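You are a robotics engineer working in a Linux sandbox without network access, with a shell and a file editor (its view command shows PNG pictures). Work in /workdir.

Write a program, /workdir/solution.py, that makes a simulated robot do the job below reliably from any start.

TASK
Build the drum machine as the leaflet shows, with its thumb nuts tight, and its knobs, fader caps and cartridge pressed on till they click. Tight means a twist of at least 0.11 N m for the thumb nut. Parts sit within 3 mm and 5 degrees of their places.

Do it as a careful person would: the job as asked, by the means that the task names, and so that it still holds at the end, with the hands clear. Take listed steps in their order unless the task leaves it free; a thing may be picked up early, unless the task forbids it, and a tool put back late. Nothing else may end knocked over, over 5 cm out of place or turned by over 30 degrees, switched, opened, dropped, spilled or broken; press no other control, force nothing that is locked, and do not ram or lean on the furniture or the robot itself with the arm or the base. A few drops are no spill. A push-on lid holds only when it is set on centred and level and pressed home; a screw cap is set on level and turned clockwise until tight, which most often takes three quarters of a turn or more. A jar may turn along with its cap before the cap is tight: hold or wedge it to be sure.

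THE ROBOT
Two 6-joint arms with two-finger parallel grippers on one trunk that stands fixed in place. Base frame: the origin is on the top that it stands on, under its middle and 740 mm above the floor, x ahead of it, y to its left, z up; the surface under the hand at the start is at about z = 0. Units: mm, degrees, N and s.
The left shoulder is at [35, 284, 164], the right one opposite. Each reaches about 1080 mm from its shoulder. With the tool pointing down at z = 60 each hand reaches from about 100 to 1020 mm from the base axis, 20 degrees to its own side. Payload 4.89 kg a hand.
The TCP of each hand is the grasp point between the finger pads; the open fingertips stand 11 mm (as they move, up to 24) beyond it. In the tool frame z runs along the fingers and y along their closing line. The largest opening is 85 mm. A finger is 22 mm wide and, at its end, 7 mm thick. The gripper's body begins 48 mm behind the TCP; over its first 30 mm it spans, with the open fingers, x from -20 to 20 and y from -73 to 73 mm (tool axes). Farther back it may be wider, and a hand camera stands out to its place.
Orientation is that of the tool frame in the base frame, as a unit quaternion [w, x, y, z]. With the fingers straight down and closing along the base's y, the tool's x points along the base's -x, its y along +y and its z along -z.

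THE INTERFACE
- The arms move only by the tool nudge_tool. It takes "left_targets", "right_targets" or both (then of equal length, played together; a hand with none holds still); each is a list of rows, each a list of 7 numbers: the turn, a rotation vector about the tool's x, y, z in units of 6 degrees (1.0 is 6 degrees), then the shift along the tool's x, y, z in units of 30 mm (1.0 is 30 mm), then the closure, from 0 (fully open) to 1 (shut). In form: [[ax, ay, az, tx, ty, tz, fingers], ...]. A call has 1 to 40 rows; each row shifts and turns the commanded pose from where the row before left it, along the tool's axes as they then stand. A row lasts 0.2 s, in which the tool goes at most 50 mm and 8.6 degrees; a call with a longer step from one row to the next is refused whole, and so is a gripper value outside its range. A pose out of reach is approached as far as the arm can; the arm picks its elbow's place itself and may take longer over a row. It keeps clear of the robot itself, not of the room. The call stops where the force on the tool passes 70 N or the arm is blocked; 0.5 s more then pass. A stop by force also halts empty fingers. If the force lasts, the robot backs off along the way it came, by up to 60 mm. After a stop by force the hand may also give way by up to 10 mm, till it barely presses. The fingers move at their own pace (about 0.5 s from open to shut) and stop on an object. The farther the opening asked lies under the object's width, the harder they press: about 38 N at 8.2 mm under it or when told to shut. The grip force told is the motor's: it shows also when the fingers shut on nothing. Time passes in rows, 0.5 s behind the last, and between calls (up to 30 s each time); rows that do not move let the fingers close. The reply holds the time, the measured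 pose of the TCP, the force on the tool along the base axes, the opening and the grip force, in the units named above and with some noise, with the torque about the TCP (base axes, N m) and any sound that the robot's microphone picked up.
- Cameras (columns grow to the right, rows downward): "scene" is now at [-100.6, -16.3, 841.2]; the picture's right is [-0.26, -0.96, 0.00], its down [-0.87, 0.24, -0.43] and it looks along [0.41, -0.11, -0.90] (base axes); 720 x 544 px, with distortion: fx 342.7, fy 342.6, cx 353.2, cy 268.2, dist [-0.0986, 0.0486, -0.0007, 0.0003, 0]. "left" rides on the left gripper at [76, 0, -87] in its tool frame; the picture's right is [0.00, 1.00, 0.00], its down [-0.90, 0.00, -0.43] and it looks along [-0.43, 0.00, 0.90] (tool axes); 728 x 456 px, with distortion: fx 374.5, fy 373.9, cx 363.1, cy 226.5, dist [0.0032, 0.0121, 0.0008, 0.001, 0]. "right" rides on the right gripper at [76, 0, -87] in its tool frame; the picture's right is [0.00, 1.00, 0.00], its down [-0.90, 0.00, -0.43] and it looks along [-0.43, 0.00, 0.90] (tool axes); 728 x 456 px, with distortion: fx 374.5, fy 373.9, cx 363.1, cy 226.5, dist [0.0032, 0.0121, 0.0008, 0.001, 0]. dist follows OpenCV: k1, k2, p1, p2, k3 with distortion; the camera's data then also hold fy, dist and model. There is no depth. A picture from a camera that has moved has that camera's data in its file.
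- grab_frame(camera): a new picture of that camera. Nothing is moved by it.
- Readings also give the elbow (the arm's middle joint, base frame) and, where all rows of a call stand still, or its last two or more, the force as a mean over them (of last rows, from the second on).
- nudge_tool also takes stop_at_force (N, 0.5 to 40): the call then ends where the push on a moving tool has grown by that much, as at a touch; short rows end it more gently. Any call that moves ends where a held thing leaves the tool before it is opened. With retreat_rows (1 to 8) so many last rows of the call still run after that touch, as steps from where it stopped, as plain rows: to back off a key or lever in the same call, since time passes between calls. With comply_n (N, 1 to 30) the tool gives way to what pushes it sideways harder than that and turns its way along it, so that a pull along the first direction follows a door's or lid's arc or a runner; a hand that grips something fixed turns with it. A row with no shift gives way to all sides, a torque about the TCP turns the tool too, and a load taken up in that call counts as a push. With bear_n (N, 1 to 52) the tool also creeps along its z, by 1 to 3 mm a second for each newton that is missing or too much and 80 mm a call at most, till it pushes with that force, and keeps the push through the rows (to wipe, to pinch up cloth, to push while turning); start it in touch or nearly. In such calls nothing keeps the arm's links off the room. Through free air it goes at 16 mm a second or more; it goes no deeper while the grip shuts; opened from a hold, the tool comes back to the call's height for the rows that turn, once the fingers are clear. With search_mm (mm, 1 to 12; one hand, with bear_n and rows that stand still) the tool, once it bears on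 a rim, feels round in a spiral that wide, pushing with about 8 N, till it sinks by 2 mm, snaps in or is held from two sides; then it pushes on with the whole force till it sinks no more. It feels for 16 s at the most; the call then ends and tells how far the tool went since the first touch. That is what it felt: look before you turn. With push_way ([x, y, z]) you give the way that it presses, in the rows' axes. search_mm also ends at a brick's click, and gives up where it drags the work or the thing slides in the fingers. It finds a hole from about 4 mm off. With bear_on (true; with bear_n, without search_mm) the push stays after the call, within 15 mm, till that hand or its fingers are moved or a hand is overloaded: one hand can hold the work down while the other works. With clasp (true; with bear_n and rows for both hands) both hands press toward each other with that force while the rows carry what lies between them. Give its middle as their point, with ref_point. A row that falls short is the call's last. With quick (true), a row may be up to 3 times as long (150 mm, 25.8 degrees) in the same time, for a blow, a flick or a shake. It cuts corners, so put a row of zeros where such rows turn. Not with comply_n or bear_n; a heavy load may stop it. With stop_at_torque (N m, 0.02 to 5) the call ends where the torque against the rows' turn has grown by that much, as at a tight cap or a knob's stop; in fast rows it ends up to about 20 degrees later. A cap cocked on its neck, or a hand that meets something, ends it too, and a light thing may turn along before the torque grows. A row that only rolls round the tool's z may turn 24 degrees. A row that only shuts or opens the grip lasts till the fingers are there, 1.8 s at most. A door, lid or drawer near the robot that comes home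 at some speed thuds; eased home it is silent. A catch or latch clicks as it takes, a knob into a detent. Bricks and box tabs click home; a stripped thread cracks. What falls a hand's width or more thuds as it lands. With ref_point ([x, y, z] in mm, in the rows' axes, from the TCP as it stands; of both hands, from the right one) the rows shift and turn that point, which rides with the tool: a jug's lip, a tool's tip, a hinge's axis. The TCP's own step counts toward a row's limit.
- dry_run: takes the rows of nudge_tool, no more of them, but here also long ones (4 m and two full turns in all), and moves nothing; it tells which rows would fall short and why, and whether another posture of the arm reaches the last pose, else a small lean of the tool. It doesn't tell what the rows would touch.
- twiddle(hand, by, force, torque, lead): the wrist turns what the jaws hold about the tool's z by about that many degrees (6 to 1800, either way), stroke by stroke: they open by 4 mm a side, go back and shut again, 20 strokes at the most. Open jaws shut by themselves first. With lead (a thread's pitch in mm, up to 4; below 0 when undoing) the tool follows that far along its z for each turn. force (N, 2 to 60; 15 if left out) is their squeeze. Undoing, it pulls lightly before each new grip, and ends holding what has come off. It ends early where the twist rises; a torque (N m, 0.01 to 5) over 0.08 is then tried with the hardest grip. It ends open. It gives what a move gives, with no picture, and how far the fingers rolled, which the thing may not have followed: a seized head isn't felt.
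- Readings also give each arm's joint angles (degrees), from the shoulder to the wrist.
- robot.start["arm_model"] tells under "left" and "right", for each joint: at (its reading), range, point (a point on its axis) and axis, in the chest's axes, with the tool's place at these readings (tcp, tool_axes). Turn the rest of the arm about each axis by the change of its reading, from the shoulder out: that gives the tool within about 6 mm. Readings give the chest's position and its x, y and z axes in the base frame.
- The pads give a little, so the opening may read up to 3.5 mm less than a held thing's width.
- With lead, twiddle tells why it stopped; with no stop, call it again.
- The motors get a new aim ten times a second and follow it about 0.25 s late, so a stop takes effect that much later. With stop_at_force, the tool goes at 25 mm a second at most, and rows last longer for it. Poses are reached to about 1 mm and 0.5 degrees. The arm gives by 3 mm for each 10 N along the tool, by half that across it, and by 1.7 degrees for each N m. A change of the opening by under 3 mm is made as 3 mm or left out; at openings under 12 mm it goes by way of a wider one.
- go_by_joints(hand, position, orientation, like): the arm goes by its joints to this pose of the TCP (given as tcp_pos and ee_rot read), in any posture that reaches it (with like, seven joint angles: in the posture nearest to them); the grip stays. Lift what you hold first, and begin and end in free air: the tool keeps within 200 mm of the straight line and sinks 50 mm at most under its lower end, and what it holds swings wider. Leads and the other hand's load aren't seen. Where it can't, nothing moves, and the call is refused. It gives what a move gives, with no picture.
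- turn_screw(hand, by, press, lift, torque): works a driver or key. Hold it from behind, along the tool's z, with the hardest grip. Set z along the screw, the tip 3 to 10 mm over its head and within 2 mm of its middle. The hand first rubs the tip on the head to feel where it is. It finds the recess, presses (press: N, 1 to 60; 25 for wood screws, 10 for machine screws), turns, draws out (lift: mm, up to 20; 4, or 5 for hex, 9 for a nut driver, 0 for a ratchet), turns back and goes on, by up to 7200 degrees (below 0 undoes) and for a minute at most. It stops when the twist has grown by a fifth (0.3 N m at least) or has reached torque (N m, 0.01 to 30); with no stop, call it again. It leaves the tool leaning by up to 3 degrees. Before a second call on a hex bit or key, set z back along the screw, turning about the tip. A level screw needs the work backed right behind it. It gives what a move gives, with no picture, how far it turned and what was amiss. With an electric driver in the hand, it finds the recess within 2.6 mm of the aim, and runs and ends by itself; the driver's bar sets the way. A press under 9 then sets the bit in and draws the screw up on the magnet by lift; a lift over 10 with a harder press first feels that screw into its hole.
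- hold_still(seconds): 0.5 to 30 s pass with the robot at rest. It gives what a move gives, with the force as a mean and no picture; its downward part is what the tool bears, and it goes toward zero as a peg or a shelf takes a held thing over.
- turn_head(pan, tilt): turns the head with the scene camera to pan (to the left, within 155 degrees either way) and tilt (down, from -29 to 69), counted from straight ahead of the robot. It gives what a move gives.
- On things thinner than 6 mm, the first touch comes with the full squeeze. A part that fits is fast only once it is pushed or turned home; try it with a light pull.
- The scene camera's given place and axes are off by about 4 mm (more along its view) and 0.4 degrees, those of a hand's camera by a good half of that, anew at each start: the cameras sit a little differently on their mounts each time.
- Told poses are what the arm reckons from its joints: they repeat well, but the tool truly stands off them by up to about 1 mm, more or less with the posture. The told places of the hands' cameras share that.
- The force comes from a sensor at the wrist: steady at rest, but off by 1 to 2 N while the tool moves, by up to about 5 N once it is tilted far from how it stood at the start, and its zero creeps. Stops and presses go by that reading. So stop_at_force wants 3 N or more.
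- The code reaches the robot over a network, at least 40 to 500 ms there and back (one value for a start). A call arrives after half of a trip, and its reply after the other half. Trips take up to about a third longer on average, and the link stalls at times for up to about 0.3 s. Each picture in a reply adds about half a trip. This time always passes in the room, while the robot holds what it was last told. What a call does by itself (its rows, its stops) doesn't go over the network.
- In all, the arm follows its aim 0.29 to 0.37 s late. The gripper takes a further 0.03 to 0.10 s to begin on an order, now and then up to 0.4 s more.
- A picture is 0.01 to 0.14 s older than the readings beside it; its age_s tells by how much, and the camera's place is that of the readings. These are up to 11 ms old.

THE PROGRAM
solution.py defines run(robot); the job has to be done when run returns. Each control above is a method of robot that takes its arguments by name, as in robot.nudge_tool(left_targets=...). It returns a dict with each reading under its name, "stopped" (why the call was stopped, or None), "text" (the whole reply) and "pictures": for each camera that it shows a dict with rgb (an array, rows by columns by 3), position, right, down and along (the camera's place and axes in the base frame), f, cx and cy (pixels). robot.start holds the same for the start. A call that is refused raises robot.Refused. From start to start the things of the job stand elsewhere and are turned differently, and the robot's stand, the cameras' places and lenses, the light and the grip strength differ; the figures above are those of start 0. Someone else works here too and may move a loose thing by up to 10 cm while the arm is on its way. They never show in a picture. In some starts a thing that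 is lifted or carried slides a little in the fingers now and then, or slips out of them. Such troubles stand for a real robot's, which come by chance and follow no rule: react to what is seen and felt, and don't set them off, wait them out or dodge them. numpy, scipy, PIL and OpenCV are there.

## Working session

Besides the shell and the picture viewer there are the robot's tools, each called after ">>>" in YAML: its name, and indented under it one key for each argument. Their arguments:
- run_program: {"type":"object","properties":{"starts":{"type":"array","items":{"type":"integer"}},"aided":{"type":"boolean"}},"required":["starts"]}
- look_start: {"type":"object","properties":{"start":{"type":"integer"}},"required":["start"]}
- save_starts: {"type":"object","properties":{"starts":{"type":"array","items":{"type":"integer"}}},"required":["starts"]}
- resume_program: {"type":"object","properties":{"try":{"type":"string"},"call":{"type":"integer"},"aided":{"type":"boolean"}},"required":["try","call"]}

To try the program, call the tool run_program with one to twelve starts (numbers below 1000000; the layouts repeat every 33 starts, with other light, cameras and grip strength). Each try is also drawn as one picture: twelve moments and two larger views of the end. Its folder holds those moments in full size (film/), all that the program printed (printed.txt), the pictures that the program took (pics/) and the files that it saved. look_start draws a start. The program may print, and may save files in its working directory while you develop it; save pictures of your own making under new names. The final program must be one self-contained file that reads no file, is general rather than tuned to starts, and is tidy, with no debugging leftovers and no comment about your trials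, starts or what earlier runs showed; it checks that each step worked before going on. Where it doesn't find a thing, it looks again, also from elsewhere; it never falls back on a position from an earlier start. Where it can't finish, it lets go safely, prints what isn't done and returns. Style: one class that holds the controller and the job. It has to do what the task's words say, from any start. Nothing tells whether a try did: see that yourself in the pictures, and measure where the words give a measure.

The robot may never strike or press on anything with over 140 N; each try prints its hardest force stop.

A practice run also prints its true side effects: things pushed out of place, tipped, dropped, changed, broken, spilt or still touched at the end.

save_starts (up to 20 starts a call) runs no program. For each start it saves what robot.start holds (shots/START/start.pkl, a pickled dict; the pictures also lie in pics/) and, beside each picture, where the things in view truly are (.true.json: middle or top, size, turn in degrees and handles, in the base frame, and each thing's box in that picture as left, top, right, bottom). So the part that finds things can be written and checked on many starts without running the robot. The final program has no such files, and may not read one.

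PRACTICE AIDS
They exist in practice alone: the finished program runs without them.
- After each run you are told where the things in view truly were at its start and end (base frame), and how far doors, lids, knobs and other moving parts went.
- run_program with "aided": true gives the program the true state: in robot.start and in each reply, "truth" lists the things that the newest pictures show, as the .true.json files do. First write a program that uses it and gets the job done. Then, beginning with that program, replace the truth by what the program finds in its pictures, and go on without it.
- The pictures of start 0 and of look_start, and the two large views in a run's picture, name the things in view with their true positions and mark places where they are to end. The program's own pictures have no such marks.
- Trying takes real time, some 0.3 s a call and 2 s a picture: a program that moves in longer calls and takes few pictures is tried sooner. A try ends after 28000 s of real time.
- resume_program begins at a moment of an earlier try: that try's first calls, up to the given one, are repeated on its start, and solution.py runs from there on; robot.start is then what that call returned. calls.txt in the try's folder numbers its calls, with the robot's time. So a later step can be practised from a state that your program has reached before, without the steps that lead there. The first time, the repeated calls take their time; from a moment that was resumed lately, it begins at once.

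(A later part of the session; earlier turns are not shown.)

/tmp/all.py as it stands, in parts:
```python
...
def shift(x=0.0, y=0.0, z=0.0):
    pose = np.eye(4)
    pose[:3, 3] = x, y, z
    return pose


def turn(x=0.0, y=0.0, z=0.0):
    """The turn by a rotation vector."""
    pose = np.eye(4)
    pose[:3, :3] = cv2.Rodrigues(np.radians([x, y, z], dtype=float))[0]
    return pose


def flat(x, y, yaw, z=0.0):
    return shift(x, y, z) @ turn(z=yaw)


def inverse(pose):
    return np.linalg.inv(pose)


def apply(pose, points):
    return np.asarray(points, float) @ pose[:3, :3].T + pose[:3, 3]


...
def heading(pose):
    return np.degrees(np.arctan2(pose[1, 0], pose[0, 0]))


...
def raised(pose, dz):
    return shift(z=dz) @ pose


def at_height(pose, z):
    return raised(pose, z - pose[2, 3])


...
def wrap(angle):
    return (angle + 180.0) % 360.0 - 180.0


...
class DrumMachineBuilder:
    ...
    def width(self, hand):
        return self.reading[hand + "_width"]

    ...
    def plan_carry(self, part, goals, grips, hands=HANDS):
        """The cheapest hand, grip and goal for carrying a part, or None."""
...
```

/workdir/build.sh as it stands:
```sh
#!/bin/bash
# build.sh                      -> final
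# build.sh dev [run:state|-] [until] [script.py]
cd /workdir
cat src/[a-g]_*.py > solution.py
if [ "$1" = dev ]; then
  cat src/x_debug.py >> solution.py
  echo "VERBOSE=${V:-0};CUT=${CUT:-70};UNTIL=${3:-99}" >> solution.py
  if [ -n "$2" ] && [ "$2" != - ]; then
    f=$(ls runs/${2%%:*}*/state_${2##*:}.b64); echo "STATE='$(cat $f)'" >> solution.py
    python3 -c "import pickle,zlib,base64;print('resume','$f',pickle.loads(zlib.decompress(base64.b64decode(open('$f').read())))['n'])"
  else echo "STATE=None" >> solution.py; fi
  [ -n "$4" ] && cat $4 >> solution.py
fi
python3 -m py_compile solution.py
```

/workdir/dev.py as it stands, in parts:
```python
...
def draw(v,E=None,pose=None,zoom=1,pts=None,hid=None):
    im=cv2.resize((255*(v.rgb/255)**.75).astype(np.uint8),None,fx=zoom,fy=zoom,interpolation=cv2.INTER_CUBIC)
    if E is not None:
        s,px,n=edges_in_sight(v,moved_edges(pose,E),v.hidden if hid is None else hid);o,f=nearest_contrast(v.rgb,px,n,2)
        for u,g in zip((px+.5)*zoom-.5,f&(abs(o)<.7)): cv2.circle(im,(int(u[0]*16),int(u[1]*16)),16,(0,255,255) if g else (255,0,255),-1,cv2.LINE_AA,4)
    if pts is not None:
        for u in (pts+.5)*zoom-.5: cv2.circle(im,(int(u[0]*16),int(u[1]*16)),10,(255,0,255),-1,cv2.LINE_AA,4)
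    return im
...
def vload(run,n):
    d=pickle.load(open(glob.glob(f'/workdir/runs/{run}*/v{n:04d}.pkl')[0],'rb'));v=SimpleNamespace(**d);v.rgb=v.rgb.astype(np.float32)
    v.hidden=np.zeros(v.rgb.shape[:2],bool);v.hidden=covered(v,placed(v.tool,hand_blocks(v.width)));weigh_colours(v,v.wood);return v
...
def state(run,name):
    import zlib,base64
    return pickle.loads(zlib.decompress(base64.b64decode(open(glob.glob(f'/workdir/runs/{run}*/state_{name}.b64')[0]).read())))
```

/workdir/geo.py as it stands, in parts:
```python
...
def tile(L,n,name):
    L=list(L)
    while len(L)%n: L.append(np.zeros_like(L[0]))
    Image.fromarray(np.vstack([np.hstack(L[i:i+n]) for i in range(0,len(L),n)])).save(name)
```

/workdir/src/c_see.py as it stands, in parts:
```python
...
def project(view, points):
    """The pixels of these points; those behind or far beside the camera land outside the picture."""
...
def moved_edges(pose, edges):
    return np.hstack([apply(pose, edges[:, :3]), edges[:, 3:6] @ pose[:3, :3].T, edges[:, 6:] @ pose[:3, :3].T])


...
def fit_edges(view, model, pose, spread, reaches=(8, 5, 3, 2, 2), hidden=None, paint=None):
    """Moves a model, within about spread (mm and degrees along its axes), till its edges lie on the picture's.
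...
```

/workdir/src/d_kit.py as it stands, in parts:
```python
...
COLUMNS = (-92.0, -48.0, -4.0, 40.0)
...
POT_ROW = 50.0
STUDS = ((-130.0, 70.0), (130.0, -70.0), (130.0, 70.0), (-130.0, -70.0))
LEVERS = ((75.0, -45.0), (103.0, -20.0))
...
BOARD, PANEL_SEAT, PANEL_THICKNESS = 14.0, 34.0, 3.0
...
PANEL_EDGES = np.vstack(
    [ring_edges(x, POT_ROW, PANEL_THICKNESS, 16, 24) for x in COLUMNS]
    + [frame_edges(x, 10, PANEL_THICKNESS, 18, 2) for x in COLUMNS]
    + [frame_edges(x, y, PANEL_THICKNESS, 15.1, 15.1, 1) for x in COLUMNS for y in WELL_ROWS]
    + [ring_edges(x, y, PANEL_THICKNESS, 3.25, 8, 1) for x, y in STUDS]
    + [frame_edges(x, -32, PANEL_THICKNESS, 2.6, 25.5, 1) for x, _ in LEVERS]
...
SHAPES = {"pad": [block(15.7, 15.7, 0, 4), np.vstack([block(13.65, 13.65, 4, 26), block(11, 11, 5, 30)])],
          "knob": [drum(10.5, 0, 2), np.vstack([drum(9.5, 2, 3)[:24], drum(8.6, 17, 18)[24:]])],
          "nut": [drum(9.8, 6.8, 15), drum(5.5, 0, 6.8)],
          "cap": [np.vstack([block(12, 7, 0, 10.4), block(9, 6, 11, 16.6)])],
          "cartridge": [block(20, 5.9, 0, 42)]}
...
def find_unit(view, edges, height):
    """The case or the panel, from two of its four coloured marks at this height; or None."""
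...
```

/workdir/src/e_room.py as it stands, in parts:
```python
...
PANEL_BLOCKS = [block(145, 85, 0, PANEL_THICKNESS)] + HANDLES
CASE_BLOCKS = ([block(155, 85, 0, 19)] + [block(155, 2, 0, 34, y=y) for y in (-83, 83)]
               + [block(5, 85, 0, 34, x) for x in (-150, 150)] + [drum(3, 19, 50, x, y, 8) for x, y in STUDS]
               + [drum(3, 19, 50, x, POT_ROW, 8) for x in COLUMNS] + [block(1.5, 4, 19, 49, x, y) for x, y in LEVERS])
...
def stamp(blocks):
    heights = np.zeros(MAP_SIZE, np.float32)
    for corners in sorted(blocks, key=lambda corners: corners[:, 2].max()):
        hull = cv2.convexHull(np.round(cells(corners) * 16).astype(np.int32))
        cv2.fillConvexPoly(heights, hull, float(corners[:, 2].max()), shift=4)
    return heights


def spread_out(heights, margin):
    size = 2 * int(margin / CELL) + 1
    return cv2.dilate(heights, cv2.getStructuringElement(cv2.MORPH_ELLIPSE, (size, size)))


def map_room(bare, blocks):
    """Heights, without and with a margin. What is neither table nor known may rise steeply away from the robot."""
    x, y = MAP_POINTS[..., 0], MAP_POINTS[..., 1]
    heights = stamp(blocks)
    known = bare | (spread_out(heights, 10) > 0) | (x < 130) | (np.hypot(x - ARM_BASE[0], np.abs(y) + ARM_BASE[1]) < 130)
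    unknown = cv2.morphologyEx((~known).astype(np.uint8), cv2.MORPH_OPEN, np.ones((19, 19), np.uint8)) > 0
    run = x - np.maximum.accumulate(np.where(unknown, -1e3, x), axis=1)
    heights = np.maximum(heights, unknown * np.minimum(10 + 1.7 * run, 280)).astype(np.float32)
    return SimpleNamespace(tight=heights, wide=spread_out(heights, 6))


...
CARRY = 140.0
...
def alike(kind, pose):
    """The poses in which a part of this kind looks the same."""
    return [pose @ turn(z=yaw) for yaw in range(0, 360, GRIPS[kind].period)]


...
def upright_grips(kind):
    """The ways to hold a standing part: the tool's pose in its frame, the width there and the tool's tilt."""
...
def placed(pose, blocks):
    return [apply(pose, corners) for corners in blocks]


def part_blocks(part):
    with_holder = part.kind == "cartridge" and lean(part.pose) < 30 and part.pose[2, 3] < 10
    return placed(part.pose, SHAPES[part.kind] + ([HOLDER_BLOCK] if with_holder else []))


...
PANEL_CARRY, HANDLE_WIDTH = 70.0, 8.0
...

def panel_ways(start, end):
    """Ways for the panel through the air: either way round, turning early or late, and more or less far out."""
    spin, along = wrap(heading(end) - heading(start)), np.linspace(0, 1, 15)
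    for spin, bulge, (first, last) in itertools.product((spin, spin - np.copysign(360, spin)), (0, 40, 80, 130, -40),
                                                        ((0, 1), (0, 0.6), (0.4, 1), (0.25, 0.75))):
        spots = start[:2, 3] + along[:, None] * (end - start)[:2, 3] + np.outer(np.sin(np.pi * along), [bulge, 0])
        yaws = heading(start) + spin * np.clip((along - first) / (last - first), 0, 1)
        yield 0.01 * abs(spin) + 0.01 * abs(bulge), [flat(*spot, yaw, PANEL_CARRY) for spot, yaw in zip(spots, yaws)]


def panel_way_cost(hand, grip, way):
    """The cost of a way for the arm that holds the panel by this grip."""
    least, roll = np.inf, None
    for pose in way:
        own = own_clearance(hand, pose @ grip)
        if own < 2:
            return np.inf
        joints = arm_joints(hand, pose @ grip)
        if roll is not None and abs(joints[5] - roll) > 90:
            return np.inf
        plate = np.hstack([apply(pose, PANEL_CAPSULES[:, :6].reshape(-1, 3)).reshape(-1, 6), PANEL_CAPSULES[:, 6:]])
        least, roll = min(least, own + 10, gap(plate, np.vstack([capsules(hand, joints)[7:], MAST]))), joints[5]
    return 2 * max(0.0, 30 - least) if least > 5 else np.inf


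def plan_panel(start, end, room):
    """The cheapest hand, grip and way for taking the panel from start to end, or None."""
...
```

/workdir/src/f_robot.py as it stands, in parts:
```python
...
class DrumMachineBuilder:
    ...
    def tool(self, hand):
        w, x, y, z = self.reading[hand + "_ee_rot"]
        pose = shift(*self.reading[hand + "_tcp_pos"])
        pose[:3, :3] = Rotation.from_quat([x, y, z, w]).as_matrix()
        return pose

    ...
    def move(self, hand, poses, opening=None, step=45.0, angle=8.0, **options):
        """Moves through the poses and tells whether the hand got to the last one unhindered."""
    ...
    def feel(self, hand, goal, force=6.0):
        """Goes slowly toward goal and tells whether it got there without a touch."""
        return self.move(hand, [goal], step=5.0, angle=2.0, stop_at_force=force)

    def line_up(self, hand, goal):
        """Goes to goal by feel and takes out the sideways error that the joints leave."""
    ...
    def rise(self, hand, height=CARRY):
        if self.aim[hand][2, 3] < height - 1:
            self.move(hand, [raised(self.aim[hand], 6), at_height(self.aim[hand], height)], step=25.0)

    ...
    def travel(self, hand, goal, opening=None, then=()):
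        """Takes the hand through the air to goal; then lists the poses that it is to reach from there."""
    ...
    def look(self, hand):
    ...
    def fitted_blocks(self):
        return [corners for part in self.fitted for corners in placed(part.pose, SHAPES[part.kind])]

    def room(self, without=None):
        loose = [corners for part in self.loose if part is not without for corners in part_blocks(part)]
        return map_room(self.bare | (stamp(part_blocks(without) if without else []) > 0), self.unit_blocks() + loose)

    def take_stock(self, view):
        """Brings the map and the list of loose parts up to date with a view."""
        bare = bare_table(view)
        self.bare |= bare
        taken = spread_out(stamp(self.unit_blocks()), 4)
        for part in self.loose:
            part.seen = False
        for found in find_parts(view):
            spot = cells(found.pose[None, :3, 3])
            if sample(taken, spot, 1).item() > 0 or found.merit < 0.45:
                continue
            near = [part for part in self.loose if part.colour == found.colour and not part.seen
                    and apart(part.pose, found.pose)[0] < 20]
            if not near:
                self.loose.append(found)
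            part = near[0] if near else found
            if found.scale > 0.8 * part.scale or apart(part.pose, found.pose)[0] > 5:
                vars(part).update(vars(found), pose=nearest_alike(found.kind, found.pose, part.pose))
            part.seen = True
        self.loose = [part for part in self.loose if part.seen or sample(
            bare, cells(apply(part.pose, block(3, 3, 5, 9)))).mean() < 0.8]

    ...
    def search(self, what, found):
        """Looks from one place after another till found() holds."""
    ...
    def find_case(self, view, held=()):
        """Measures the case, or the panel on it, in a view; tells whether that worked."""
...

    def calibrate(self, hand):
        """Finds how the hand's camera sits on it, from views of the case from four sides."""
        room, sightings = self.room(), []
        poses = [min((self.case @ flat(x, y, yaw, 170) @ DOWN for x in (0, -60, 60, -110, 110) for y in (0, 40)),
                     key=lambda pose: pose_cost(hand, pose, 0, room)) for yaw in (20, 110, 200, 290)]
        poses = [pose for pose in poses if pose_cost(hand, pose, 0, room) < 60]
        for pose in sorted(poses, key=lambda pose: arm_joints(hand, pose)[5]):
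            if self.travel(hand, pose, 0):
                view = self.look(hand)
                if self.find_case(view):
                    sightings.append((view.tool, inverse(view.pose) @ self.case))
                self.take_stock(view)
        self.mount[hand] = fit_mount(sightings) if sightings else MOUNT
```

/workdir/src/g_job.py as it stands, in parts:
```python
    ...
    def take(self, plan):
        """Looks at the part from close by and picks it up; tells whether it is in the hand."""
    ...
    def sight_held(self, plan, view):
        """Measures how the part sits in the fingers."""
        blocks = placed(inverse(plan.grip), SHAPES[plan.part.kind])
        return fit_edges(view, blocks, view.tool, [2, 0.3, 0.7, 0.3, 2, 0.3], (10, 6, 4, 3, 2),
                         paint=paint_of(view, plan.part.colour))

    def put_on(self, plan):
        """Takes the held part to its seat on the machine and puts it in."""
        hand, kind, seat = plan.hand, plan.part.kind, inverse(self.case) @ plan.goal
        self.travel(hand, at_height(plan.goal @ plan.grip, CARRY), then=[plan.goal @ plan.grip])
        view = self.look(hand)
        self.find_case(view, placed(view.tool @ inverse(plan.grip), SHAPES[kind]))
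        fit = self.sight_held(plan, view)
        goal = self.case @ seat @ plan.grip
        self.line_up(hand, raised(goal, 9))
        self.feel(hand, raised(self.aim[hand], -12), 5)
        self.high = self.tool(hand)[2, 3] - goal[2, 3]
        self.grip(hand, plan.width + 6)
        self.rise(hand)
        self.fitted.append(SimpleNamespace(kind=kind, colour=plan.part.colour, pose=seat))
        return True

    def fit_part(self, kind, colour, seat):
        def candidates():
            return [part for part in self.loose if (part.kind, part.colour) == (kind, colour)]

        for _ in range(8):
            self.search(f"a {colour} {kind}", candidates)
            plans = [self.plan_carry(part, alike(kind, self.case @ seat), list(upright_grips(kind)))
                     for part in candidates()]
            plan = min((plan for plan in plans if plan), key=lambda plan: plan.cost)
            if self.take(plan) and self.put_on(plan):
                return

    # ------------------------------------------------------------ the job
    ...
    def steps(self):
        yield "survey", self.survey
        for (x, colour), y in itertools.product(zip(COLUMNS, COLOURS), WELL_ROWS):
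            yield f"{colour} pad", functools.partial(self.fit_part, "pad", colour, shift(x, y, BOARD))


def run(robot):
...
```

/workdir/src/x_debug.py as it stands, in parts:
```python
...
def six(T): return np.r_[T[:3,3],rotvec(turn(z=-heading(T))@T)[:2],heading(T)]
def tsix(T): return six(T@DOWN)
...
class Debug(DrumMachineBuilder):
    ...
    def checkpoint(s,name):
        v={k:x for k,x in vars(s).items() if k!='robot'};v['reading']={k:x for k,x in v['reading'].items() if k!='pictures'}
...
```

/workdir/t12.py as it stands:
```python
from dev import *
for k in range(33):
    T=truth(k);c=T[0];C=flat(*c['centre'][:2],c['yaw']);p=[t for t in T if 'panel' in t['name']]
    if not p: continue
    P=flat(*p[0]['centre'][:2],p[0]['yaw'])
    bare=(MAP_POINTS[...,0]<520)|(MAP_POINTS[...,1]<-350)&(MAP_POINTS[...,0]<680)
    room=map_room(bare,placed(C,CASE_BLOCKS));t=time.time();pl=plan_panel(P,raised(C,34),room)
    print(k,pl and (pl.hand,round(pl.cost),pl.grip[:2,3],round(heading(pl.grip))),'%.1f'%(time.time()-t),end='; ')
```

```bash
cd /workdir; python3 - <<'E'
s=open('src/e_room.py').read()
a=s.index('def panel_ways');b=s.index('def panel_way_cost')
s=s[:a]+'''def panel_ways(start, end):
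    """Ways for the panel through the air: either way round, turning early or late, and more or less far out."""
    spin, t = wrap(heading(end) - heading(start)), np.linspace(0, 1, 15)[:, None]
    a, b = start[:2, 3], end[:2, 3]
    bends = [((a + b) / 2 + [out, 0], abs(out)) for out in (0, 80, 160, 260, -80)] + [([b[0] + 120, a[1]], 200)]
    for spin, (bend, detour), (first, last) in itertools.product((spin, spin - np.copysign(360, spin)), bends,
                                                                 ((0, 1), (0, 0.6), (0.4, 1), (0.25, 0.75))):
        spots = (1 - t) ** 2 * a + 2 * t * (1 - t) * bend + t ** 2 * b
        yaws = heading(start) + spin * np.clip((t[:, 0] - first) / (last - first), 0, 1)
        yield 0.01 * (abs(spin) + detour), [flat(*spot, yaw, PANEL_CARRY) for spot, yaw in zip(spots, yaws)]


'''+s[b:]
open('src/e_room.py','w').write(s)

s=open('src/g_job.py').read()
a=s.index('    def put_on');b=s.index('    def fit_part')
s=s[:a]+'''    def put_on(self, plan):
        """Takes the held part to its seat on the machine and puts it in."""
        hand, kind = plan.hand, plan.part.kind
        goal = self.case @ plan.goal @ plan.grip
        self.travel(hand, at_height(goal, CARRY), then=[goal])
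        view = self.look(hand)
        self.find_case(view, placed(view.tool @ inverse(plan.grip), SHAPES[kind]))
        fit = self.sight_held(plan, view)
        goal = self.case @ plan.goal @ plan.grip
        self.line_up(hand, raised(goal, 12))
        self.feel(hand, raised(self.aim[hand], -15), 5)
        self.grip(hand, plan.width + 6)
        self.rise(hand)
        self.fitted.append(SimpleNamespace(kind=kind, colour=plan.part.colour, pose=plan.goal))
        return True

'''+s[b:]
s=s.replace('''            if self.take(plan) and self.put_on(plan):
                return
''','''            plan.goal = inverse(self.case) @ plan.goal
            if self.take(plan) and self.put_on(plan):
                return

    # ------------------------------------------------------------ the panel

    def find_panel(self, view):
        """Measures the loose panel in a view; tells whether that worked."""
        fit = fit_edges(view, PANEL_EDGES, self.panel, [3, 3, 1.5, 0.2, 0.2, 1])
        if fit.share < 0.6 or fit.count < 60:
            fit = find_unit(view, PANEL_EDGES, PANEL_THICKNESS)
        self.panel = fit.pose if fit else None
        return fit is not None

    def panel_in_hand(self, hand, grip):
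        """The tool's pose on the held panel as the camera shows it, or None."""
        view = self.look(hand)
        fit = fit_edges(view, moved_edges(inverse(grip), PANEL_EDGES), view.tool, [3, 1, 3, 2, 2, 1], (12, 8, 5, 3, 2, 2))
        return grip @ inverse(fit.pose) @ view.tool if fit.share > 0.55 and fit.count > 60 else None

    def fit_panel(self):
        self.search("the panel", lambda: self.panel is not None)
        plan = plan_panel(self.panel, raised(self.case, PANEL_SEAT), self.room(without=self.panel))
        hand = plan.hand
        if hand not in self.mount:
            self.calibrate(hand)
        self.travel(hand, at_height(self.case @ plan.grip, CARRY), 30)
        self.find_case(self.look(hand))
        self.travel(hand, at_height(self.panel @ plan.grip, CARRY), 30, [pose @ plan.grip for pose in plan.way])
        self.find_panel(self.look(hand))
        pick = flat(*self.panel[:2, 3], heading(self.panel)) @ plan.grip
        self.move(hand, [at_height(pick, CARRY - 25)])
        self.line_up(hand, pick)
        self.grip(hand, 0)
        self.move(hand, [raised(self.aim[hand], PANEL_CARRY)], step=10.0)
        grip = self.panel_in_hand(hand, plan.grip)
        self.move(hand, [pose @ grip for pose in plan.way[:-1]] + [raised(self.case, PANEL_CARRY) @ grip], step=25.0, angle=5.0)
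        grip = self.panel_in_hand(hand, grip)
        goal = flat(*self.case[:2, 3], heading(self.case), self.case[2, 3] + PANEL_SEAT) @ grip
        self.line_up(hand, raised(goal, 21))
        self.feel(hand, raised(self.aim[hand], -25), 6)
        self.grip(hand, 18)
        self.rise(hand)
        self.panel_on = True
        self.find_case(self.look(hand))
''')
s=s.replace('''shift(x, y, BOARD))
''','''shift(x, y, BOARD))
        yield "panel", self.fit_panel
''')
open('src/g_job.py','w').write(s)

s=open('src/f_robot.py').read()
a=s.index('    def room(');b=s.index('    def take_stock')
s=s[:a]+'''    def room(self, without=None):
        """The map of heights; a loose part, or the panel, that is to be taken is left out."""
        things = [(part, part_blocks(part)) for part in self.loose]
        things += [] if self.case is None else [(self.case, placed(self.case, CASE_BLOCKS + self.fitted_blocks()))]
        things += [] if self.panel is None else [(self.panel, placed(self.panel, PANEL_BLOCKS))]
        return map_room(self.bare, [corners for thing, blocks in things for corners in blocks if thing is not without],
                        [corners for thing, blocks in things for corners in blocks])

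'''+s[b:]
open('src/f_robot.py','w').write(s)
s=open('src/e_room.py').read()
s=s.replace('def map_room(bare, blocks):','def map_room(bare, blocks, known_blocks):').replace('''    heights = stamp(blocks)
    known = bare | (spread_out(heights, 10) > 0)''','''    known = bare | (spread_out(stamp(known_blocks), 10) > 0)''').replace('np.maximum(heights, unknown *','np.maximum(stamp(blocks), unknown *')
open('src/e_room.py','w').write(s)
s=open('src/x_debug.py').read()
s=s.replace('''    def calibrate(s''','''    def panel_in_hand(s,hand,grip):
        g=super().panel_in_hand(hand,grip);T=s.tool(hand)
        print('  panel in hand #%d'%s.robot.n,hand,None if g is None else (tsix(g),six(T@inverse(g))),[(t['centre'],t['yaw'],t['tilt']) for t in s.robot.last.get('truth',[]) if 'panel' in t['name']],'case',six(s.case))
        return g
    def calibrate(s''')
open('src/x_debug.py','w').write(s)
E
sed -i 's/room=map_room(bare,placed(C,CASE_BLOCKS))/room=map_room(bare,placed(C,CASE_BLOCKS),[])/; s/for k in range(33)/for k in (13,19,27)/' t12.py; python3 t12.py; python3 mock.py 0 | head -3; ./build.sh dev
```

```text
13 ('right', 2, array([131.,  22.]), -90) 1.0; 19 ('right', 14, array([131., -22.]), -90) 1.4; 27 ('right', 23, array([131., -22.]), -90) 1.3; 2.52652907371521 [ 234.48 -182.37    1.09   -0.07   -0.01  -22.86] [ 349.99 -507.23   -0.61   -0.04   -0.08  124.29] 18
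yellow nut [451.91 -73.99   0.52] 0.86 ('left', 0, 0, 0) 0.2s
yellow nut [421.32  89.09   0.1 ] 0.97 ('left', 0, 0, 0) 0.2s
```

>>> run_program:
  starts: [3]
  aided: true

```text
start 3: the program ran to its end; ended at 382 s after 192 calls; force stops 0; side effects: none; picture: runs/015_start3/film.png
truly, at the start (base frame, mm): drum machine case middle [313.0, -100.0, 25.0], turned -90.0 degrees; red pad middle [83.0, 139.0, 15.0], turned -63.0 degrees; red pad middle [290.0, 144.0, 15.0], turned -115.0 degrees; yellow pad middle [291.0, 201.0, 15.0], turned -86.0 degrees; yellow pad middle [377.0, 152.0, 15.0], turned -50.0 degrees; green pad middle [148.0, 217.0, 15.0], turned 28.0 degrees; green pad middle [244.0, 312.0, 15.0], turned 70.0 degrees; blue pad middle [456.0, 300.0, 15.0], turned -104.0 degrees; blue pad middle [531.0, 155.0, 15.0], turned 169.0 degrees; top panel middle [267.0, -469.0, 18.0], turned -105.0 degrees; thumb nut middle [493.0, -53.0, 8.0], turned 119.0 degrees; thumb nut middle [577.0, 231.0, 8.0], turned 163.0 degrees; thumb nut middle [219.0, 174.0, 8.0], turned -37.0 degrees; thumb nut middle [154.0, 136.0, 8.0], turned 99.0 degrees; red knob middle [474.0, 111.0, 9.0], turned 49.0 degrees; yellow knob middle [180.0, -76.0, 9.0], turned 121.0 degrees
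truly, at the end (base frame, mm): drum machine case middle [313.0, -100.0, 25.0], turned -90.0 degrees; red pad middle [302.0, -8.0, 29.0], turned -90.0 degrees; red pad middle [258.0, -8.0, 29.0], turned -90.0 degrees; yellow pad middle [258.0, -52.0, 29.0], turned -90.0 degrees; yellow pad middle [302.0, -52.0, 29.0], turned -90.0 degrees; green pad middle [302.0, -96.0, 29.0], turned 0.0 degrees; green pad middle [258.0, -96.0, 29.0], turned 1.0 degrees; blue pad middle [302.0, -140.0, 29.0], turned -90.0 degrees; blue pad middle [258.0, -140.0, 29.0], turned -180.0 degrees; top panel middle [314.0, -100.0, 52.0], turned -90.0 degrees; thumb nut middle [493.0, -53.0, 8.0], turned 119.0 degrees; thumb nut middle [577.0, 231.0, 8.0], turned 163.0 degrees; thumb nut middle [219.0, 174.0, 8.0], turned -37.0 degrees; thumb nut middle [154.0, 136.0, 8.0], turned 99.0 degrees; red knob middle [474.0, 111.0, 9.0], turned 49.0 degrees; yellow knob middle [180.0, -76.0, 9.0], turned 121.0 degrees
 [ -0.   -0.  -86.6]
  held #83 [3.1 0.1 0.9] [-0.  -1.6 -0. ] 0.64 48 case [ 313.4 -100.2    0.2    0.1    0.1  -89.9]
   #88 nudge l {'stop_at_force': 5} [258.5, -53.0, 61.2] F [0.5, -1.2, 0.9] w 26.9 stopped in row 4 (left hand): the force on the tool changed by as much 
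== 5 green pad #90 t=182 cpu=7
 take #90 green pad right [148.1 216.2  -0.   -0.    0.   29.4] cost 4 tool [  0.    0.  119.4]
 mount right [-0.9  0.3 -2.8] [-0.5 -0.6 -0. ]
  held #110 [ 0.2 -0.1  0.4] [ 0.1 -1.  -0. ] 0.90 63 case [ 312.4 -100.4   -0.2   -0.1   -0.   -89.6]
   #114 nudge r {'stop_at_force': 5} [301.0, -96.8, 56.1] F [0.2, 0.1, 1.6] w 26.9 stopped in row 5 (right hand): the force on the tool changed by as muc 
== 6 green pad #116 t=239 cpu=9
 take #116 green pad right [242.8 312.   -0.   -0.   -0.   70.6] cost 8 tool [-0.  -0.  70.6]
  held #127 [ 0.4  0.1 -0. ] [-0.1  1.4 -0. ] 0.64 47 case [312.1 -99.8   0.   -0.    0.  -89.6]
   #132 nudge r {'stop_at_force': 5} [257.7, -96.2, 56.8] F [0.1, 0.2, 1.8] w 26.9 stopped in row 5 (right hand): the force on the tool changed by as muc 
== 7 blue pad #134 t=271 cpu=9
 take #134 blue pad right [455.5 301.6  -0.   -0.    0.   75.8] cost 1 tool [   0.    -0.  -104.2]
  held #145 [-1.3 -0.1 -0.6] [ 0.1  1.9 -0.1] 0.84 61 case [ 312.3 -100.1   -0.1   -0.1   -0.   -89.6]
   #150 nudge r {'stop_at_force': 5} [301.7, -140.0, 57.0] F [0.5, 0.4, 1.4] w 26.9 stopped in row 5 (right hand): the force on the tool changed by as muc 
== 8 blue pad #152 t=304 cpu=10
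 take #154 blue pad right [529.1 156.2  -0.    0.   -0.   78.9] cost 9 tool [ 0.  -0.  78.9]
  held #162 [1.1 0.2 0.5] [-0.1 -0.7 -0. ] 0.82 59 case [ 312.2 -100.1   -0.1   -0.1    0.   -89.6]
   #167 nudge r {'stop_at_force': 5} [257.5, -140.1, 56.5] F [0.3, 0.3, 2.0] w 26.9 stopped in row 5 (right hand): the force on the tool changed by as muc 
== 9 panel #169 t=339 cpu=11
  panel in hand #182 left (array([-131.2,  -21.5,   34.2,   -1.2,   -0.1,   89. ]), array([ 268.9, -468.9,   66.1,   -0.2,    1.4, -104.3])) [([268.0, -469.0, 84.0], -104.0, 1)] case [ 313.8 -100.     0.1   -0.1    0.   -89.9]
  panel in hand #184 left (array([-131.3,  -21.5,   33.8,   -1.6,   -0.1,   88.6]), array([315.1, -99.3,  70.7,  -0.2,   0.8, -89.8])) [([314.0, -99.0, 88.0], -90.0, 1)] case [ 313.8 -100.     0.1   -0.1    0.   -89.9]
   #189 nudge l {'stop_at_force': 6} [292.2, 31.1, 68.0] F [0.2, -2.3, -2.5] w 8.0 stopped in row 7 (left hand): the force on the tool changed by as much 
END #192 t=382
```

```bash
cd /workdir; python3 -c "
from dev import *
v=vload('015',192);s=state('015','end');c=s['vars']['case'];print(six(c),[(p.colour,p.kind,six(p.pose)[[0,1,5]],round(p.merit,2)) for p in s['vars']['loose']])
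pts=project(v,apply(c,[(x,y,z) for x,y in STUDS+tuple((x,POT_ROW) for x in COLUMNS)+LEVERS for z in (37,50)]))
tile([draw(v,PANEL_EDGES,raised(c,34),zoom=2,pts=pts)[:640,:]],1,'view/a.png')"
```

```text
[ 314.32 -100.1     0.02   -0.06    0.02  -89.77] [('red', 'knob', array([473.23, 110.87,   0.74]), np.float64(0.8)), ('yellow', 'nut', array([490.5 , -52.02,  -0.09]), np.float64(0.86)), ('blue', 'knob', array([463.23,  11.25,   0.04]), np.float64(0.65)), ('black', 'cap', array([415.32,  91.81,  80.74]), np.float64(0.86)), ('orange', 'cartridge', array([ 439.93, -253.12,   85.56]), np.float64(0.62)), ('yellow', 'nut', array([154.3, 135. ,  -0. ]), np.float64(0.88)), ('yellow', 'knob', array([181.53, -77.41,   0.05]), np.float64(0.84)), ('yellow', 'nut', array([218.03, 173.49,  -0.04]), np.float64(0.66)), ('black', 'cap', array([227.04, 113.16, -99.88]), np.float64(0.67)), ('yellow', 'nut', array([576.38, 232.93,   0.6 ]), np.float64(0.75)), ('green', 'knob', array([437.64, 178.64,   0.13]), np.float64(0.92))]
```

View /workdir/view/a.png

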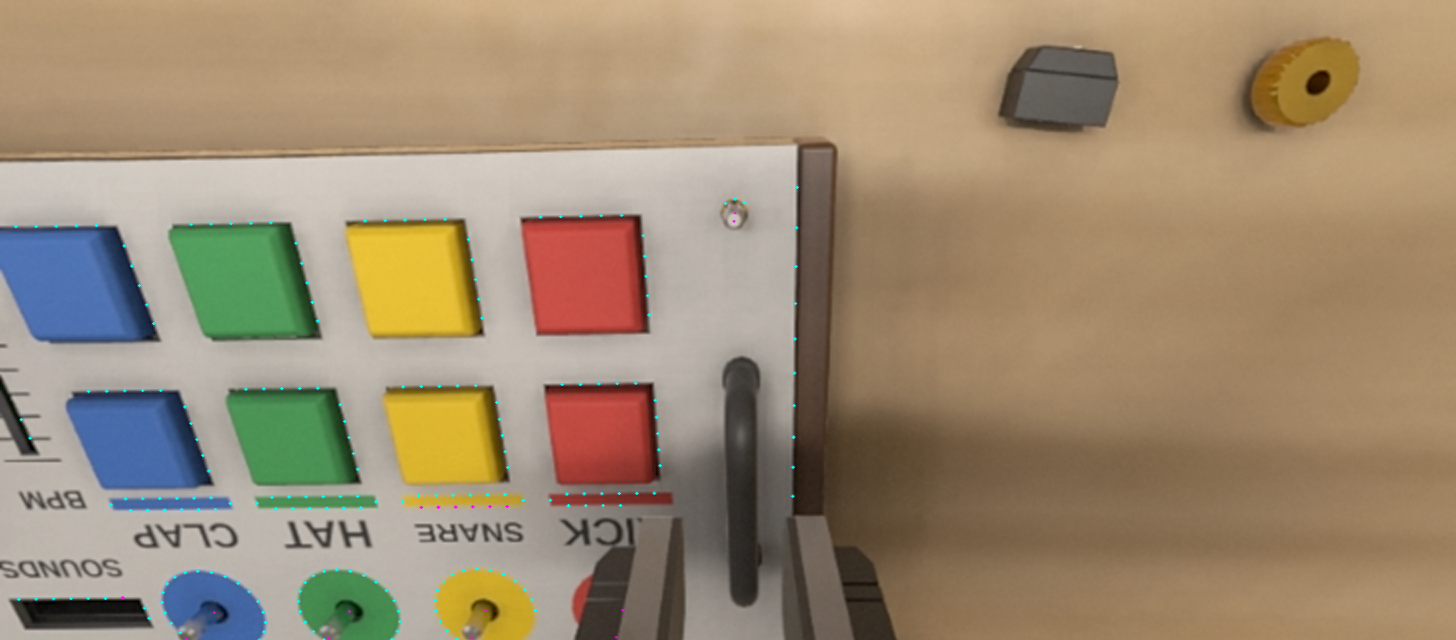

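```bash
cd /workdir; cat > e1.py <<'E'
def get(s,kind,colour,seat,tilts=(0,)):
    for _ in range(4):
        plans=[s.plan_carry(p,alike(kind,s.case@seat),[g for g in upright_grips(kind) if g.tilt in tilts]) for p in s.loose if (p.kind,p.colour)==(kind,colour)]
        plan=min((p for p in plans if p),key=lambda p:p.cost);plan.goal=inverse(s.case)@plan.goal
        if s.take(plan): break
    h=plan.hand;goal=s.case@plan.goal@plan.grip
    s.travel(h,at_height(goal,CARRY),then=[goal]);v=s.look(h)
    s.find_case(v,placed(v.tool@inverse(plan.grip),SHAPES[kind]));s.sight_held(plan,v)
    goal=s.case@plan.goal@plan.grip;print('goal',tsix(goal),'w',s.width(h))
    return h,plan,goal
def tw(s,h,**k):
    s.reading=s.robot.twiddle(hand=h,**k);s.aim[h]=s.tool(h);s.opening[h]=s.width(h);t=s.reading['text'];print(tsix(s.tool(h)),s.reading[h+'_joint angles'],s.reading[h+'_moment'],s.reading['clock'])
E
cat > e2.py <<'E'
def script(s):
    h,plan,goal=get(s,'nut','yellow',shift(*STUDS[0],37))
    s.line_up(h,raised(goal,19));s.feel(h,raised(s.aim[h],-19),5);print(tsix(s.tool(h)),s.reading[h+'_joint angles'],s.reading['clock'])
    s.checkpoint('a');s.look(h)
    tw(s,h,by=360,lead=0.8);print(s.reading['text'])
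    s.look(h)
    tw(s,h,by=1080,lead=0.8,torque=0.14)
    s.look(h);s.rise(h,100);s.look(h)
E
cat e1.py e2.py > e.py; CUT=300 ./build.sh dev 015:end 99 e.py
```

```text
resume runs/015_start3/state_end.b64 192
```

>>> resume_program:
  try: "015_start3"
  call: 192
  aided: true

```text
start 3: the program ran to its end; ended at 499 s after 21 calls; force stops 0; side effects: none; picture: runs/016_start3/film.png
truly, at the start (base frame, mm): drum machine case middle [313.0, -100.0, 25.0], turned -90.0 degrees; red pad middle [83.0, 139.0, 15.0], turned -63.0 degrees; red pad middle [290.0, 144.0, 15.0], turned -115.0 degrees; yellow pad middle [291.0, 201.0, 15.0], turned -86.0 degrees; yellow pad middle [377.0, 152.0, 15.0], turned -50.0 degrees; green pad middle [148.0, 217.0, 15.0], turned 28.0 degrees; green pad middle [244.0, 312.0, 15.0], turned 70.0 degrees; blue pad middle [456.0, 300.0, 15.0], turned -104.0 degrees; blue pad middle [531.0, 155.0, 15.0], turned 169.0 degrees; top panel middle [267.0, -469.0, 18.0], turned -105.0 degrees; thumb nut middle [493.0, -53.0, 8.0], turned 119.0 degrees; thumb nut middle [577.0, 231.0, 8.0], turned 163.0 degrees; thumb nut middle [219.0, 174.0, 8.0], turned -37.0 degrees; thumb nut middle [154.0, 136.0, 8.0], turned 99.0 degrees; red knob middle [474.0, 111.0, 9.0], turned 49.0 degrees; yellow knob middle [180.0, -76.0, 9.0], turned 121.0 degrees
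truly, at the end (base frame, mm): drum machine case middle [313.0, -100.0, 25.0], turned -90.0 degrees; red pad middle [302.0, -8.0, 29.0], turned -90.0 degrees; red pad middle [257.0, -8.0, 29.0], turned -89.0 degrees; yellow pad middle [258.0, -52.0, 29.0], turned -90.0 degrees; yellow pad middle [301.0, -52.0, 29.0], turned -90.0 degrees; green pad middle [301.0, -96.0, 29.0], turned 0.0 degrees; green pad middle [257.0, -96.0, 29.0], turned 1.0 degrees; blue pad middle [302.0, -140.0, 29.0], turned -90.0 degrees; blue pad middle [258.0, -140.0, 29.0], turned -179.0 degrees; top panel middle [313.0, -100.0, 52.0], turned -90.0 degrees; thumb nut middle [493.0, -53.0, 8.0], turned 119.0 degrees; thumb nut middle [219.0, 174.0, 8.0], turned -37.0 degrees; thumb nut middle [382.0, 30.0, 46.0], turned 125.0 degrees; red knob middle [474.0, 111.0, 9.0], turned 49.0 degrees; yellow knob middle [180.0, -76.0, 9.0], turned 121.0 degrees; green knob middle [438.0, 180.0, 9.0], turned -167.0 degrees
 take #192 yellow nut left [154.3 135.   -0.   -0.    0.   -0. ] cost 0 tool [ -0.   0. -30.]
  held #203 [-0.3  0.   0.4] [-0.   0.8  0. ] 0.70 32 case [ 314.3 -100.2   -0.4   -0.     0.1  -89.7]
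goal [383.6  30.2  68.5  -0.2  -0.  -19.7] w 19.5
   #206 nudge l {'stop_at_force': 5} [383.2, 30.0, 73.5] F [0.5, -0.5, 0.7] w 19.5 stopped in row 5 (left hand): the force on the tool changed by as much as was asked; the commanded pose now lies on the row's line, as far along as the tool got 
[383.2  30.   73.5  -0.1  -0.1 -19.7] [35.0, 13.2, 0.0, 118.8, 132.1, 90.0, 15.3] 407.3
   #208 twidd l {'hand': 'left', 'by': 360, 'lead': 0.8} [383.8, 29.8, 72.5] F [0.0, -0.6, -0.4] w 29.4  {'fingers rolled': '360.0', 'strokes': '4'}
[383.8  29.8  72.5  -0.4   0.1 -19.3] [34.8, 13.3, 0.0, 118.8, 132.1, 89.6, 15.5] [0.08, -0.01, -0.02] 435.6
clock: 435.6
left_tcp_pos: [383.8, 29.8, 72.5]
left_ee_rot: [-0.001, 0.168, 0.986, -0.003]
left_wrist_force: [0.0, -0.6, -0.4]
left_mean force: [0.15, -0.81, -0.17]
left_moment: [0.08, -0.01, -0.02]
left_width: 29.4
left_gripper_force: 0.1
left_joint angles: [34.8, 13.3, 0.0, 118.8, 132.1, 89.6, 15.5]
left_elbow: [135.9, 358.8, 578.0]
right_tcp_pos: [159.4, -225.5, 606.6]
right_ee_rot: [0.002, -0.002, 1.0, 0.001]
right_wrist_force: [-0.1, 0.1, 0.1]
right_mean force: [-0.24, 0.07, 0.37]
right_moment: [-0.01, 0.0, -0.02]
right_width: 33.6
right_gripper_force: 0.1
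right_joint angles: [25.1, -25.2, 0.0, 65.3, 40.3, 90.0, 24.9]
right_elbow: [-107.0, -489.9, 549.0]
chest position: [0.0, -0.0, 164.1]
chest axes: [[1.0, 0.0, 0.0], [0.0, 1.0, 0.0], [0.0, 0.0, 1.0]]
head pan, tilt: [-14.2, 66.3]
fingers rolled: 360.0
strokes: 4
   #210 twidd l {'hand': 'left', 'by': 1080, 'lead': 0.8, 'torque': 0.14} [382.9, 30.2, 69.6] F [0.5, -0.8, -0.3] w 29.4  {'fingers rolled': '1070.0', 'strokes': '7'}
[382.9  30.2  69.6  -0.2  -0.2 170.5] [35.0, 13.7, 0.0, 118.8, 132.2, 90.0, -154.5] [0.12, 0.05, 0.0] 497.7
END #213 t=499
```

```bash
cd /workdir; cat > e2.py <<'E'
def script(s):
    h='left';s.opening[h]=30;s.line_up(h,at_height(s.aim[h],69.6))
    tw(s,h,by=1800,lead=0.8,torque=0.16);print([l for l in s.reading['text'].split('\n') if not l.startswith(('left_','right_','chest','head'))])
    s.look(h)
    tw(s,h,by=90,lead=0.8,torque=0.16);print([l for l in s.reading['text'].split('\n') if not l.startswith(('left_','right_','chest','head'))])
    s.grip(h,0);m0=s.reading[h+'_moment'];print(m0)
    for i in range(6):
        s.move(h,[s.aim[h]@turn(z=0.6)]);print(s.reading[h+'_moment'],s.reading[h+'_joint angles'][6],s.reading[h+'_gripper_force'])
    s.grip(h,30);s.rise(h);s.look(h)
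E
cat e1.py e2.py > e.py; CUT=300 ./build.sh dev 016:last 99 e.py
```

```text
resume runs/016_start3/state_last.b64 213
```

>>> resume_program:
  try: "016_start3"
  call: 213
  aided: true

```text
start 3: the program ran to its end; ended at 588 s after 14 calls; force stops 0; side effects: none; picture: runs/017_start3/film.png
truly, at the start (base frame, mm): drum machine case middle [313.0, -100.0, 25.0], turned -90.0 degrees; red pad middle [83.0, 139.0, 15.0], turned -63.0 degrees; red pad middle [290.0, 144.0, 15.0], turned -115.0 degrees; yellow pad middle [291.0, 201.0, 15.0], turned -86.0 degrees; yellow pad middle [377.0, 152.0, 15.0], turned -50.0 degrees; green pad middle [148.0, 217.0, 15.0], turned 28.0 degrees; green pad middle [244.0, 312.0, 15.0], turned 70.0 degrees; blue pad middle [456.0, 300.0, 15.0], turned -104.0 degrees; blue pad middle [531.0, 155.0, 15.0], turned 169.0 degrees; top panel middle [267.0, -469.0, 18.0], turned -105.0 degrees; thumb nut middle [493.0, -53.0, 8.0], turned 119.0 degrees; thumb nut middle [577.0, 231.0, 8.0], turned 163.0 degrees; thumb nut middle [219.0, 174.0, 8.0], turned -37.0 degrees; thumb nut middle [154.0, 136.0, 8.0], turned 99.0 degrees; red knob middle [474.0, 111.0, 9.0], turned 49.0 degrees; yellow knob middle [180.0, -76.0, 9.0], turned 121.0 degrees
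truly, at the end (base frame, mm): drum machine case middle [312.0, -99.0, 25.0], turned -90.0 degrees; red pad middle [301.0, -8.0, 29.0], turned -90.0 degrees; red pad middle [256.0, -8.0, 29.0], turned -89.0 degrees; yellow pad middle [257.0, -52.0, 29.0], turned -89.0 degrees; yellow pad middle [300.0, -52.0, 29.0], turned -89.0 degrees; green pad middle [301.0, -95.0, 29.0], turned 1.0 degrees; green pad middle [257.0, -95.0, 29.0], turned 1.0 degrees; blue pad middle [302.0, -139.0, 29.0], turned -89.0 degrees; blue pad middle [258.0, -140.0, 29.0], turned -179.0 degrees; top panel middle [313.0, -99.0, 52.0], turned -89.0 degrees; thumb nut middle [493.0, -53.0, 8.0], turned 119.0 degrees; thumb nut middle [219.0, 174.0, 8.0], turned -37.0 degrees; thumb nut middle [381.0, 31.0, 44.0], turned 79.0 degrees; red knob middle [474.0, 111.0, 9.0], turned 49.0 degrees; yellow knob middle [180.0, -76.0, 9.0], turned 121.0 degrees; green knob middle [438.0, 180.0, 9.0], turned -167.0 degrees
   #215 twidd l {'hand': 'left', 'by': 1800, 'lead': 0.8, 'torque': 0.16} [381.9, 31.2, 68.9] F [-0.2, -0.8, 0.3] w 29.4 the twist at the wrist rose to the torque asked for {'fingers rolled': '742.0', 'strokes': '7'}
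[381.9  31.2  68.9  -0.5  -0.5 -51.3] [34.7, 13.3, 0.0, 119.7, 133.3, 89.3, -16.6] [0.11, -0.04, -0.01] 565.5
['clock: 565.5', 'fingers rolled: 742.0', 'strokes: 7', 'stopped: the twist at the wrist rose to the torque asked for']
   #217 twidd l {'hand': 'left', 'by': 90, 'lead': 0.8, 'torque': 0.16} [381.7, 31.1, 68.9] F [-0.2, -0.2, -0.4] w 29.4 the twist at the wrist rose to the torque asked for {'fingers rolled': '0.0', 'strokes': '2'}
[381.7  31.1  68.9  -0.4  -0.5 -53.4] [34.7, 13.3, 0.0, 119.7, 133.3, 89.5, -18.7] [0.03, -0.05, -0.02] 576.9
['clock: 576.9', 'fingers rolled: 0.0', 'strokes: 2', 'stopped: the twist at the wrist rose to the torque asked for']
[0.12, -0.05, -0.01]
[0.01, 0.0, 0.1] -19.1 32.8
[0.12, -0.12, 0.09] -20.0 32.8
[-0.02, 0.05, 0.09] -20.3 32.8
[0.17, -0.03, 0.13] -20.8 33.2
[0.15, -0.11, 0.14] -21.7 32.7
[0.24, -0.18, 0.08] -22.1 32.7
END #227 t=588
```

```bash
cd /workdir; cat > e2.py <<'E'
def nut(s,h):
    s.look(h);return [(t['centre'],t['yaw']) for t in s.robot.last['truth'] if ('nut' in t['name'] and t['centre'][2]>30) or 'case' in t['name']]
def script(s):
    h='left';s.opening[h]=30;s.line_up(h,at_height(s.aim[h],69.6))
    tw(s,h,by=1800,lead=0.8,torque=0.16);print(nut(s,h));s.checkpoint('a')
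    s.grip(h,0)
    for i in range(14):
        s.move(h,[s.aim[h]@turn(z=(0,1,1,2,2,2,3,3,3,5,5,5,5,-3)[i])]);M=[]
        for k in range(4): s.grip(h,0);M.append(s.reading[h+'_moment'])
        print(np.mean(M,0)*100,np.std(M,0)[2].round(3),s.reading[h+'_joint angles'][6],s.reading[h+'_wrist_force'],s.width(h),nut(s,h) if i%3==0 else '')
    s.grip(h,30);print(s.reading[h+'_moment']);s.rise(h);print(nut(s,h))
E
cat e1.py e2.py > e.py; CUT=300 ./build.sh dev 016:last 99 e.py
```

```text
resume runs/016_start3/state_last.b64 213
```

>>> resume_program:
  try: "016_start3"
  call: 213
  aided: true

```text
start 3: the program ran to its end; ended at 654 s after 83 calls; force stops 0; side effects: none; picture: runs/018_start3/film.png
truly, at the start (base frame, mm): drum machine case middle [313.0, -100.0, 25.0], turned -90.0 degrees; red pad middle [83.0, 139.0, 15.0], turned -63.0 degrees; red pad middle [290.0, 144.0, 15.0], turned -115.0 degrees; yellow pad middle [291.0, 201.0, 15.0], turned -86.0 degrees; yellow pad middle [377.0, 152.0, 15.0], turned -50.0 degrees; green pad middle [148.0, 217.0, 15.0], turned 28.0 degrees; green pad middle [244.0, 312.0, 15.0], turned 70.0 degrees; blue pad middle [456.0, 300.0, 15.0], turned -104.0 degrees; blue pad middle [531.0, 155.0, 15.0], turned 169.0 degrees; top panel middle [267.0, -469.0, 18.0], turned -105.0 degrees; thumb nut middle [493.0, -53.0, 8.0], turned 119.0 degrees; thumb nut middle [577.0, 231.0, 8.0], turned 163.0 degrees; thumb nut middle [219.0, 174.0, 8.0], turned -37.0 degrees; thumb nut middle [154.0, 136.0, 8.0], turned 99.0 degrees; red knob middle [474.0, 111.0, 9.0], turned 49.0 degrees; yellow knob middle [180.0, -76.0, 9.0], turned 121.0 degrees
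truly, at the end (base frame, mm): drum machine case middle [312.0, -99.0, 25.0], turned -90.0 degrees; red pad middle [301.0, -8.0, 29.0], turned -90.0 degrees; red pad middle [256.0, -8.0, 29.0], turned -89.0 degrees; yellow pad middle [257.0, -52.0, 29.0], turned -90.0 degrees; yellow pad middle [301.0, -52.0, 29.0], turned -89.0 degrees; green pad middle [301.0, -95.0, 29.0], turned 1.0 degrees; green pad middle [257.0, -96.0, 29.0], turned 1.0 degrees; blue pad middle [302.0, -139.0, 29.0], turned -89.0 degrees; blue pad middle [258.0, -140.0, 29.0], turned -179.0 degrees; top panel middle [313.0, -99.0, 52.0], turned -89.0 degrees; thumb nut middle [493.0, -53.0, 8.0], turned 119.0 degrees; thumb nut middle [219.0, 174.0, 8.0], turned -37.0 degrees; thumb nut middle [381.0, 31.0, 44.0], turned 74.0 degrees; red knob middle [474.0, 111.0, 9.0], turned 49.0 degrees; yellow knob middle [180.0, -76.0, 9.0], turned 121.0 degrees; green knob middle [438.0, 180.0, 9.0], turned -167.0 degrees
   #216 twidd l {'hand': 'left', 'by': 1800, 'lead': 0.8, 'torque': 0.16} [382.0, 30.6, 68.7] F [0.3, -1.2, 0.3] w 29.4 the twist at the wrist rose to the torque asked for {'fingers rolled': '742.0', 'strokes': '7'}
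[382.   30.6  68.7  -0.7  -0.4 -53.7] [34.7, 13.4, 0.0, 119.5, 133.0, 89.3, -19.0] [0.18, 0.03, -0.01] 566.7
[([312.0, -99.0, 25.0], -90.0), ([381.0, 31.0, 44.0], 81.0)]
[ 9.   0.  -0.5] 0.021 -19.0 [-1.3, -0.4, 0.8] 19.2 [([312.0, -99.0, 25.0], -90.0), ([381.0, 31.0, 44.0], 81.0)]
[8.5 4.5 5.3] 0.013 -20.0 [0.1, -0.9, -0.1] 19.2 
[12.8  3.   4. ] 0.012 -20.9 [0.3, -1.1, -0.2] 19.2 
[15.   3.5  4.2] 0.008 -22.8 [-0.1, -1.4, -0.1] 19.5 [([312.0, -99.0, 25.0], -90.0), ([381.0, 31.0, 44.0], 80.0)]
[17.  11.   6.8] 0.019 -24.8 [0.1, -1.3, 0.7] 19.5 
[19.   1.   6.2] 0.022 -26.6 [0.3, -1.6, -0.8] 19.5 
[12.5  5.   8.2] 0.019 -29.5 [-0.1, -1.1, 0.3] 19.5 [([312.0, -99.0, 25.0], -90.0), ([381.0, 31.0, 44.0], 75.0)]
[ 6.8 -4.5  6.5] 0.038 -32.6 [0.3, -0.7, -0.7] 19.5 
[ 6.  -5.3  2.8] 0.022 -35.5 [-1.5, -0.6, -0.6] 19.5 
[12.  -8.2  3.5] 0.032 -40.7 [-0.6, -0.7, -0.2] 19.8 [([312.0, -99.0, 25.0], -90.0), ([381.0, 31.0, 44.0], 73.0)]
[13.5  5.8  1.2] 0.013 -46.0 [-0.1, -0.8, -0.3] 19.8 
[13.8  9.2 -2.8] 0.013 -51.1 [0.1, -1.8, -0.4] 19.5 
[10.8 14.8  2. ] 0.037 -56.0 [1.7, -1.2, -0.3] 19.5 [([312.0, -99.0, 25.0], -90.0), ([381.0, 31.0, 44.0], 73.0)]
[ 6.   0.8 -2. ] 0.012 -52.9 [-0.5, -0.6, 0.1] 19.5 
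[0.04, -0.03, 0.01]
[([312.0, -99.0, 25.0], -90.0), ([381.0, 31.0, 44.0], 74.0)]
END #296 t=653
```

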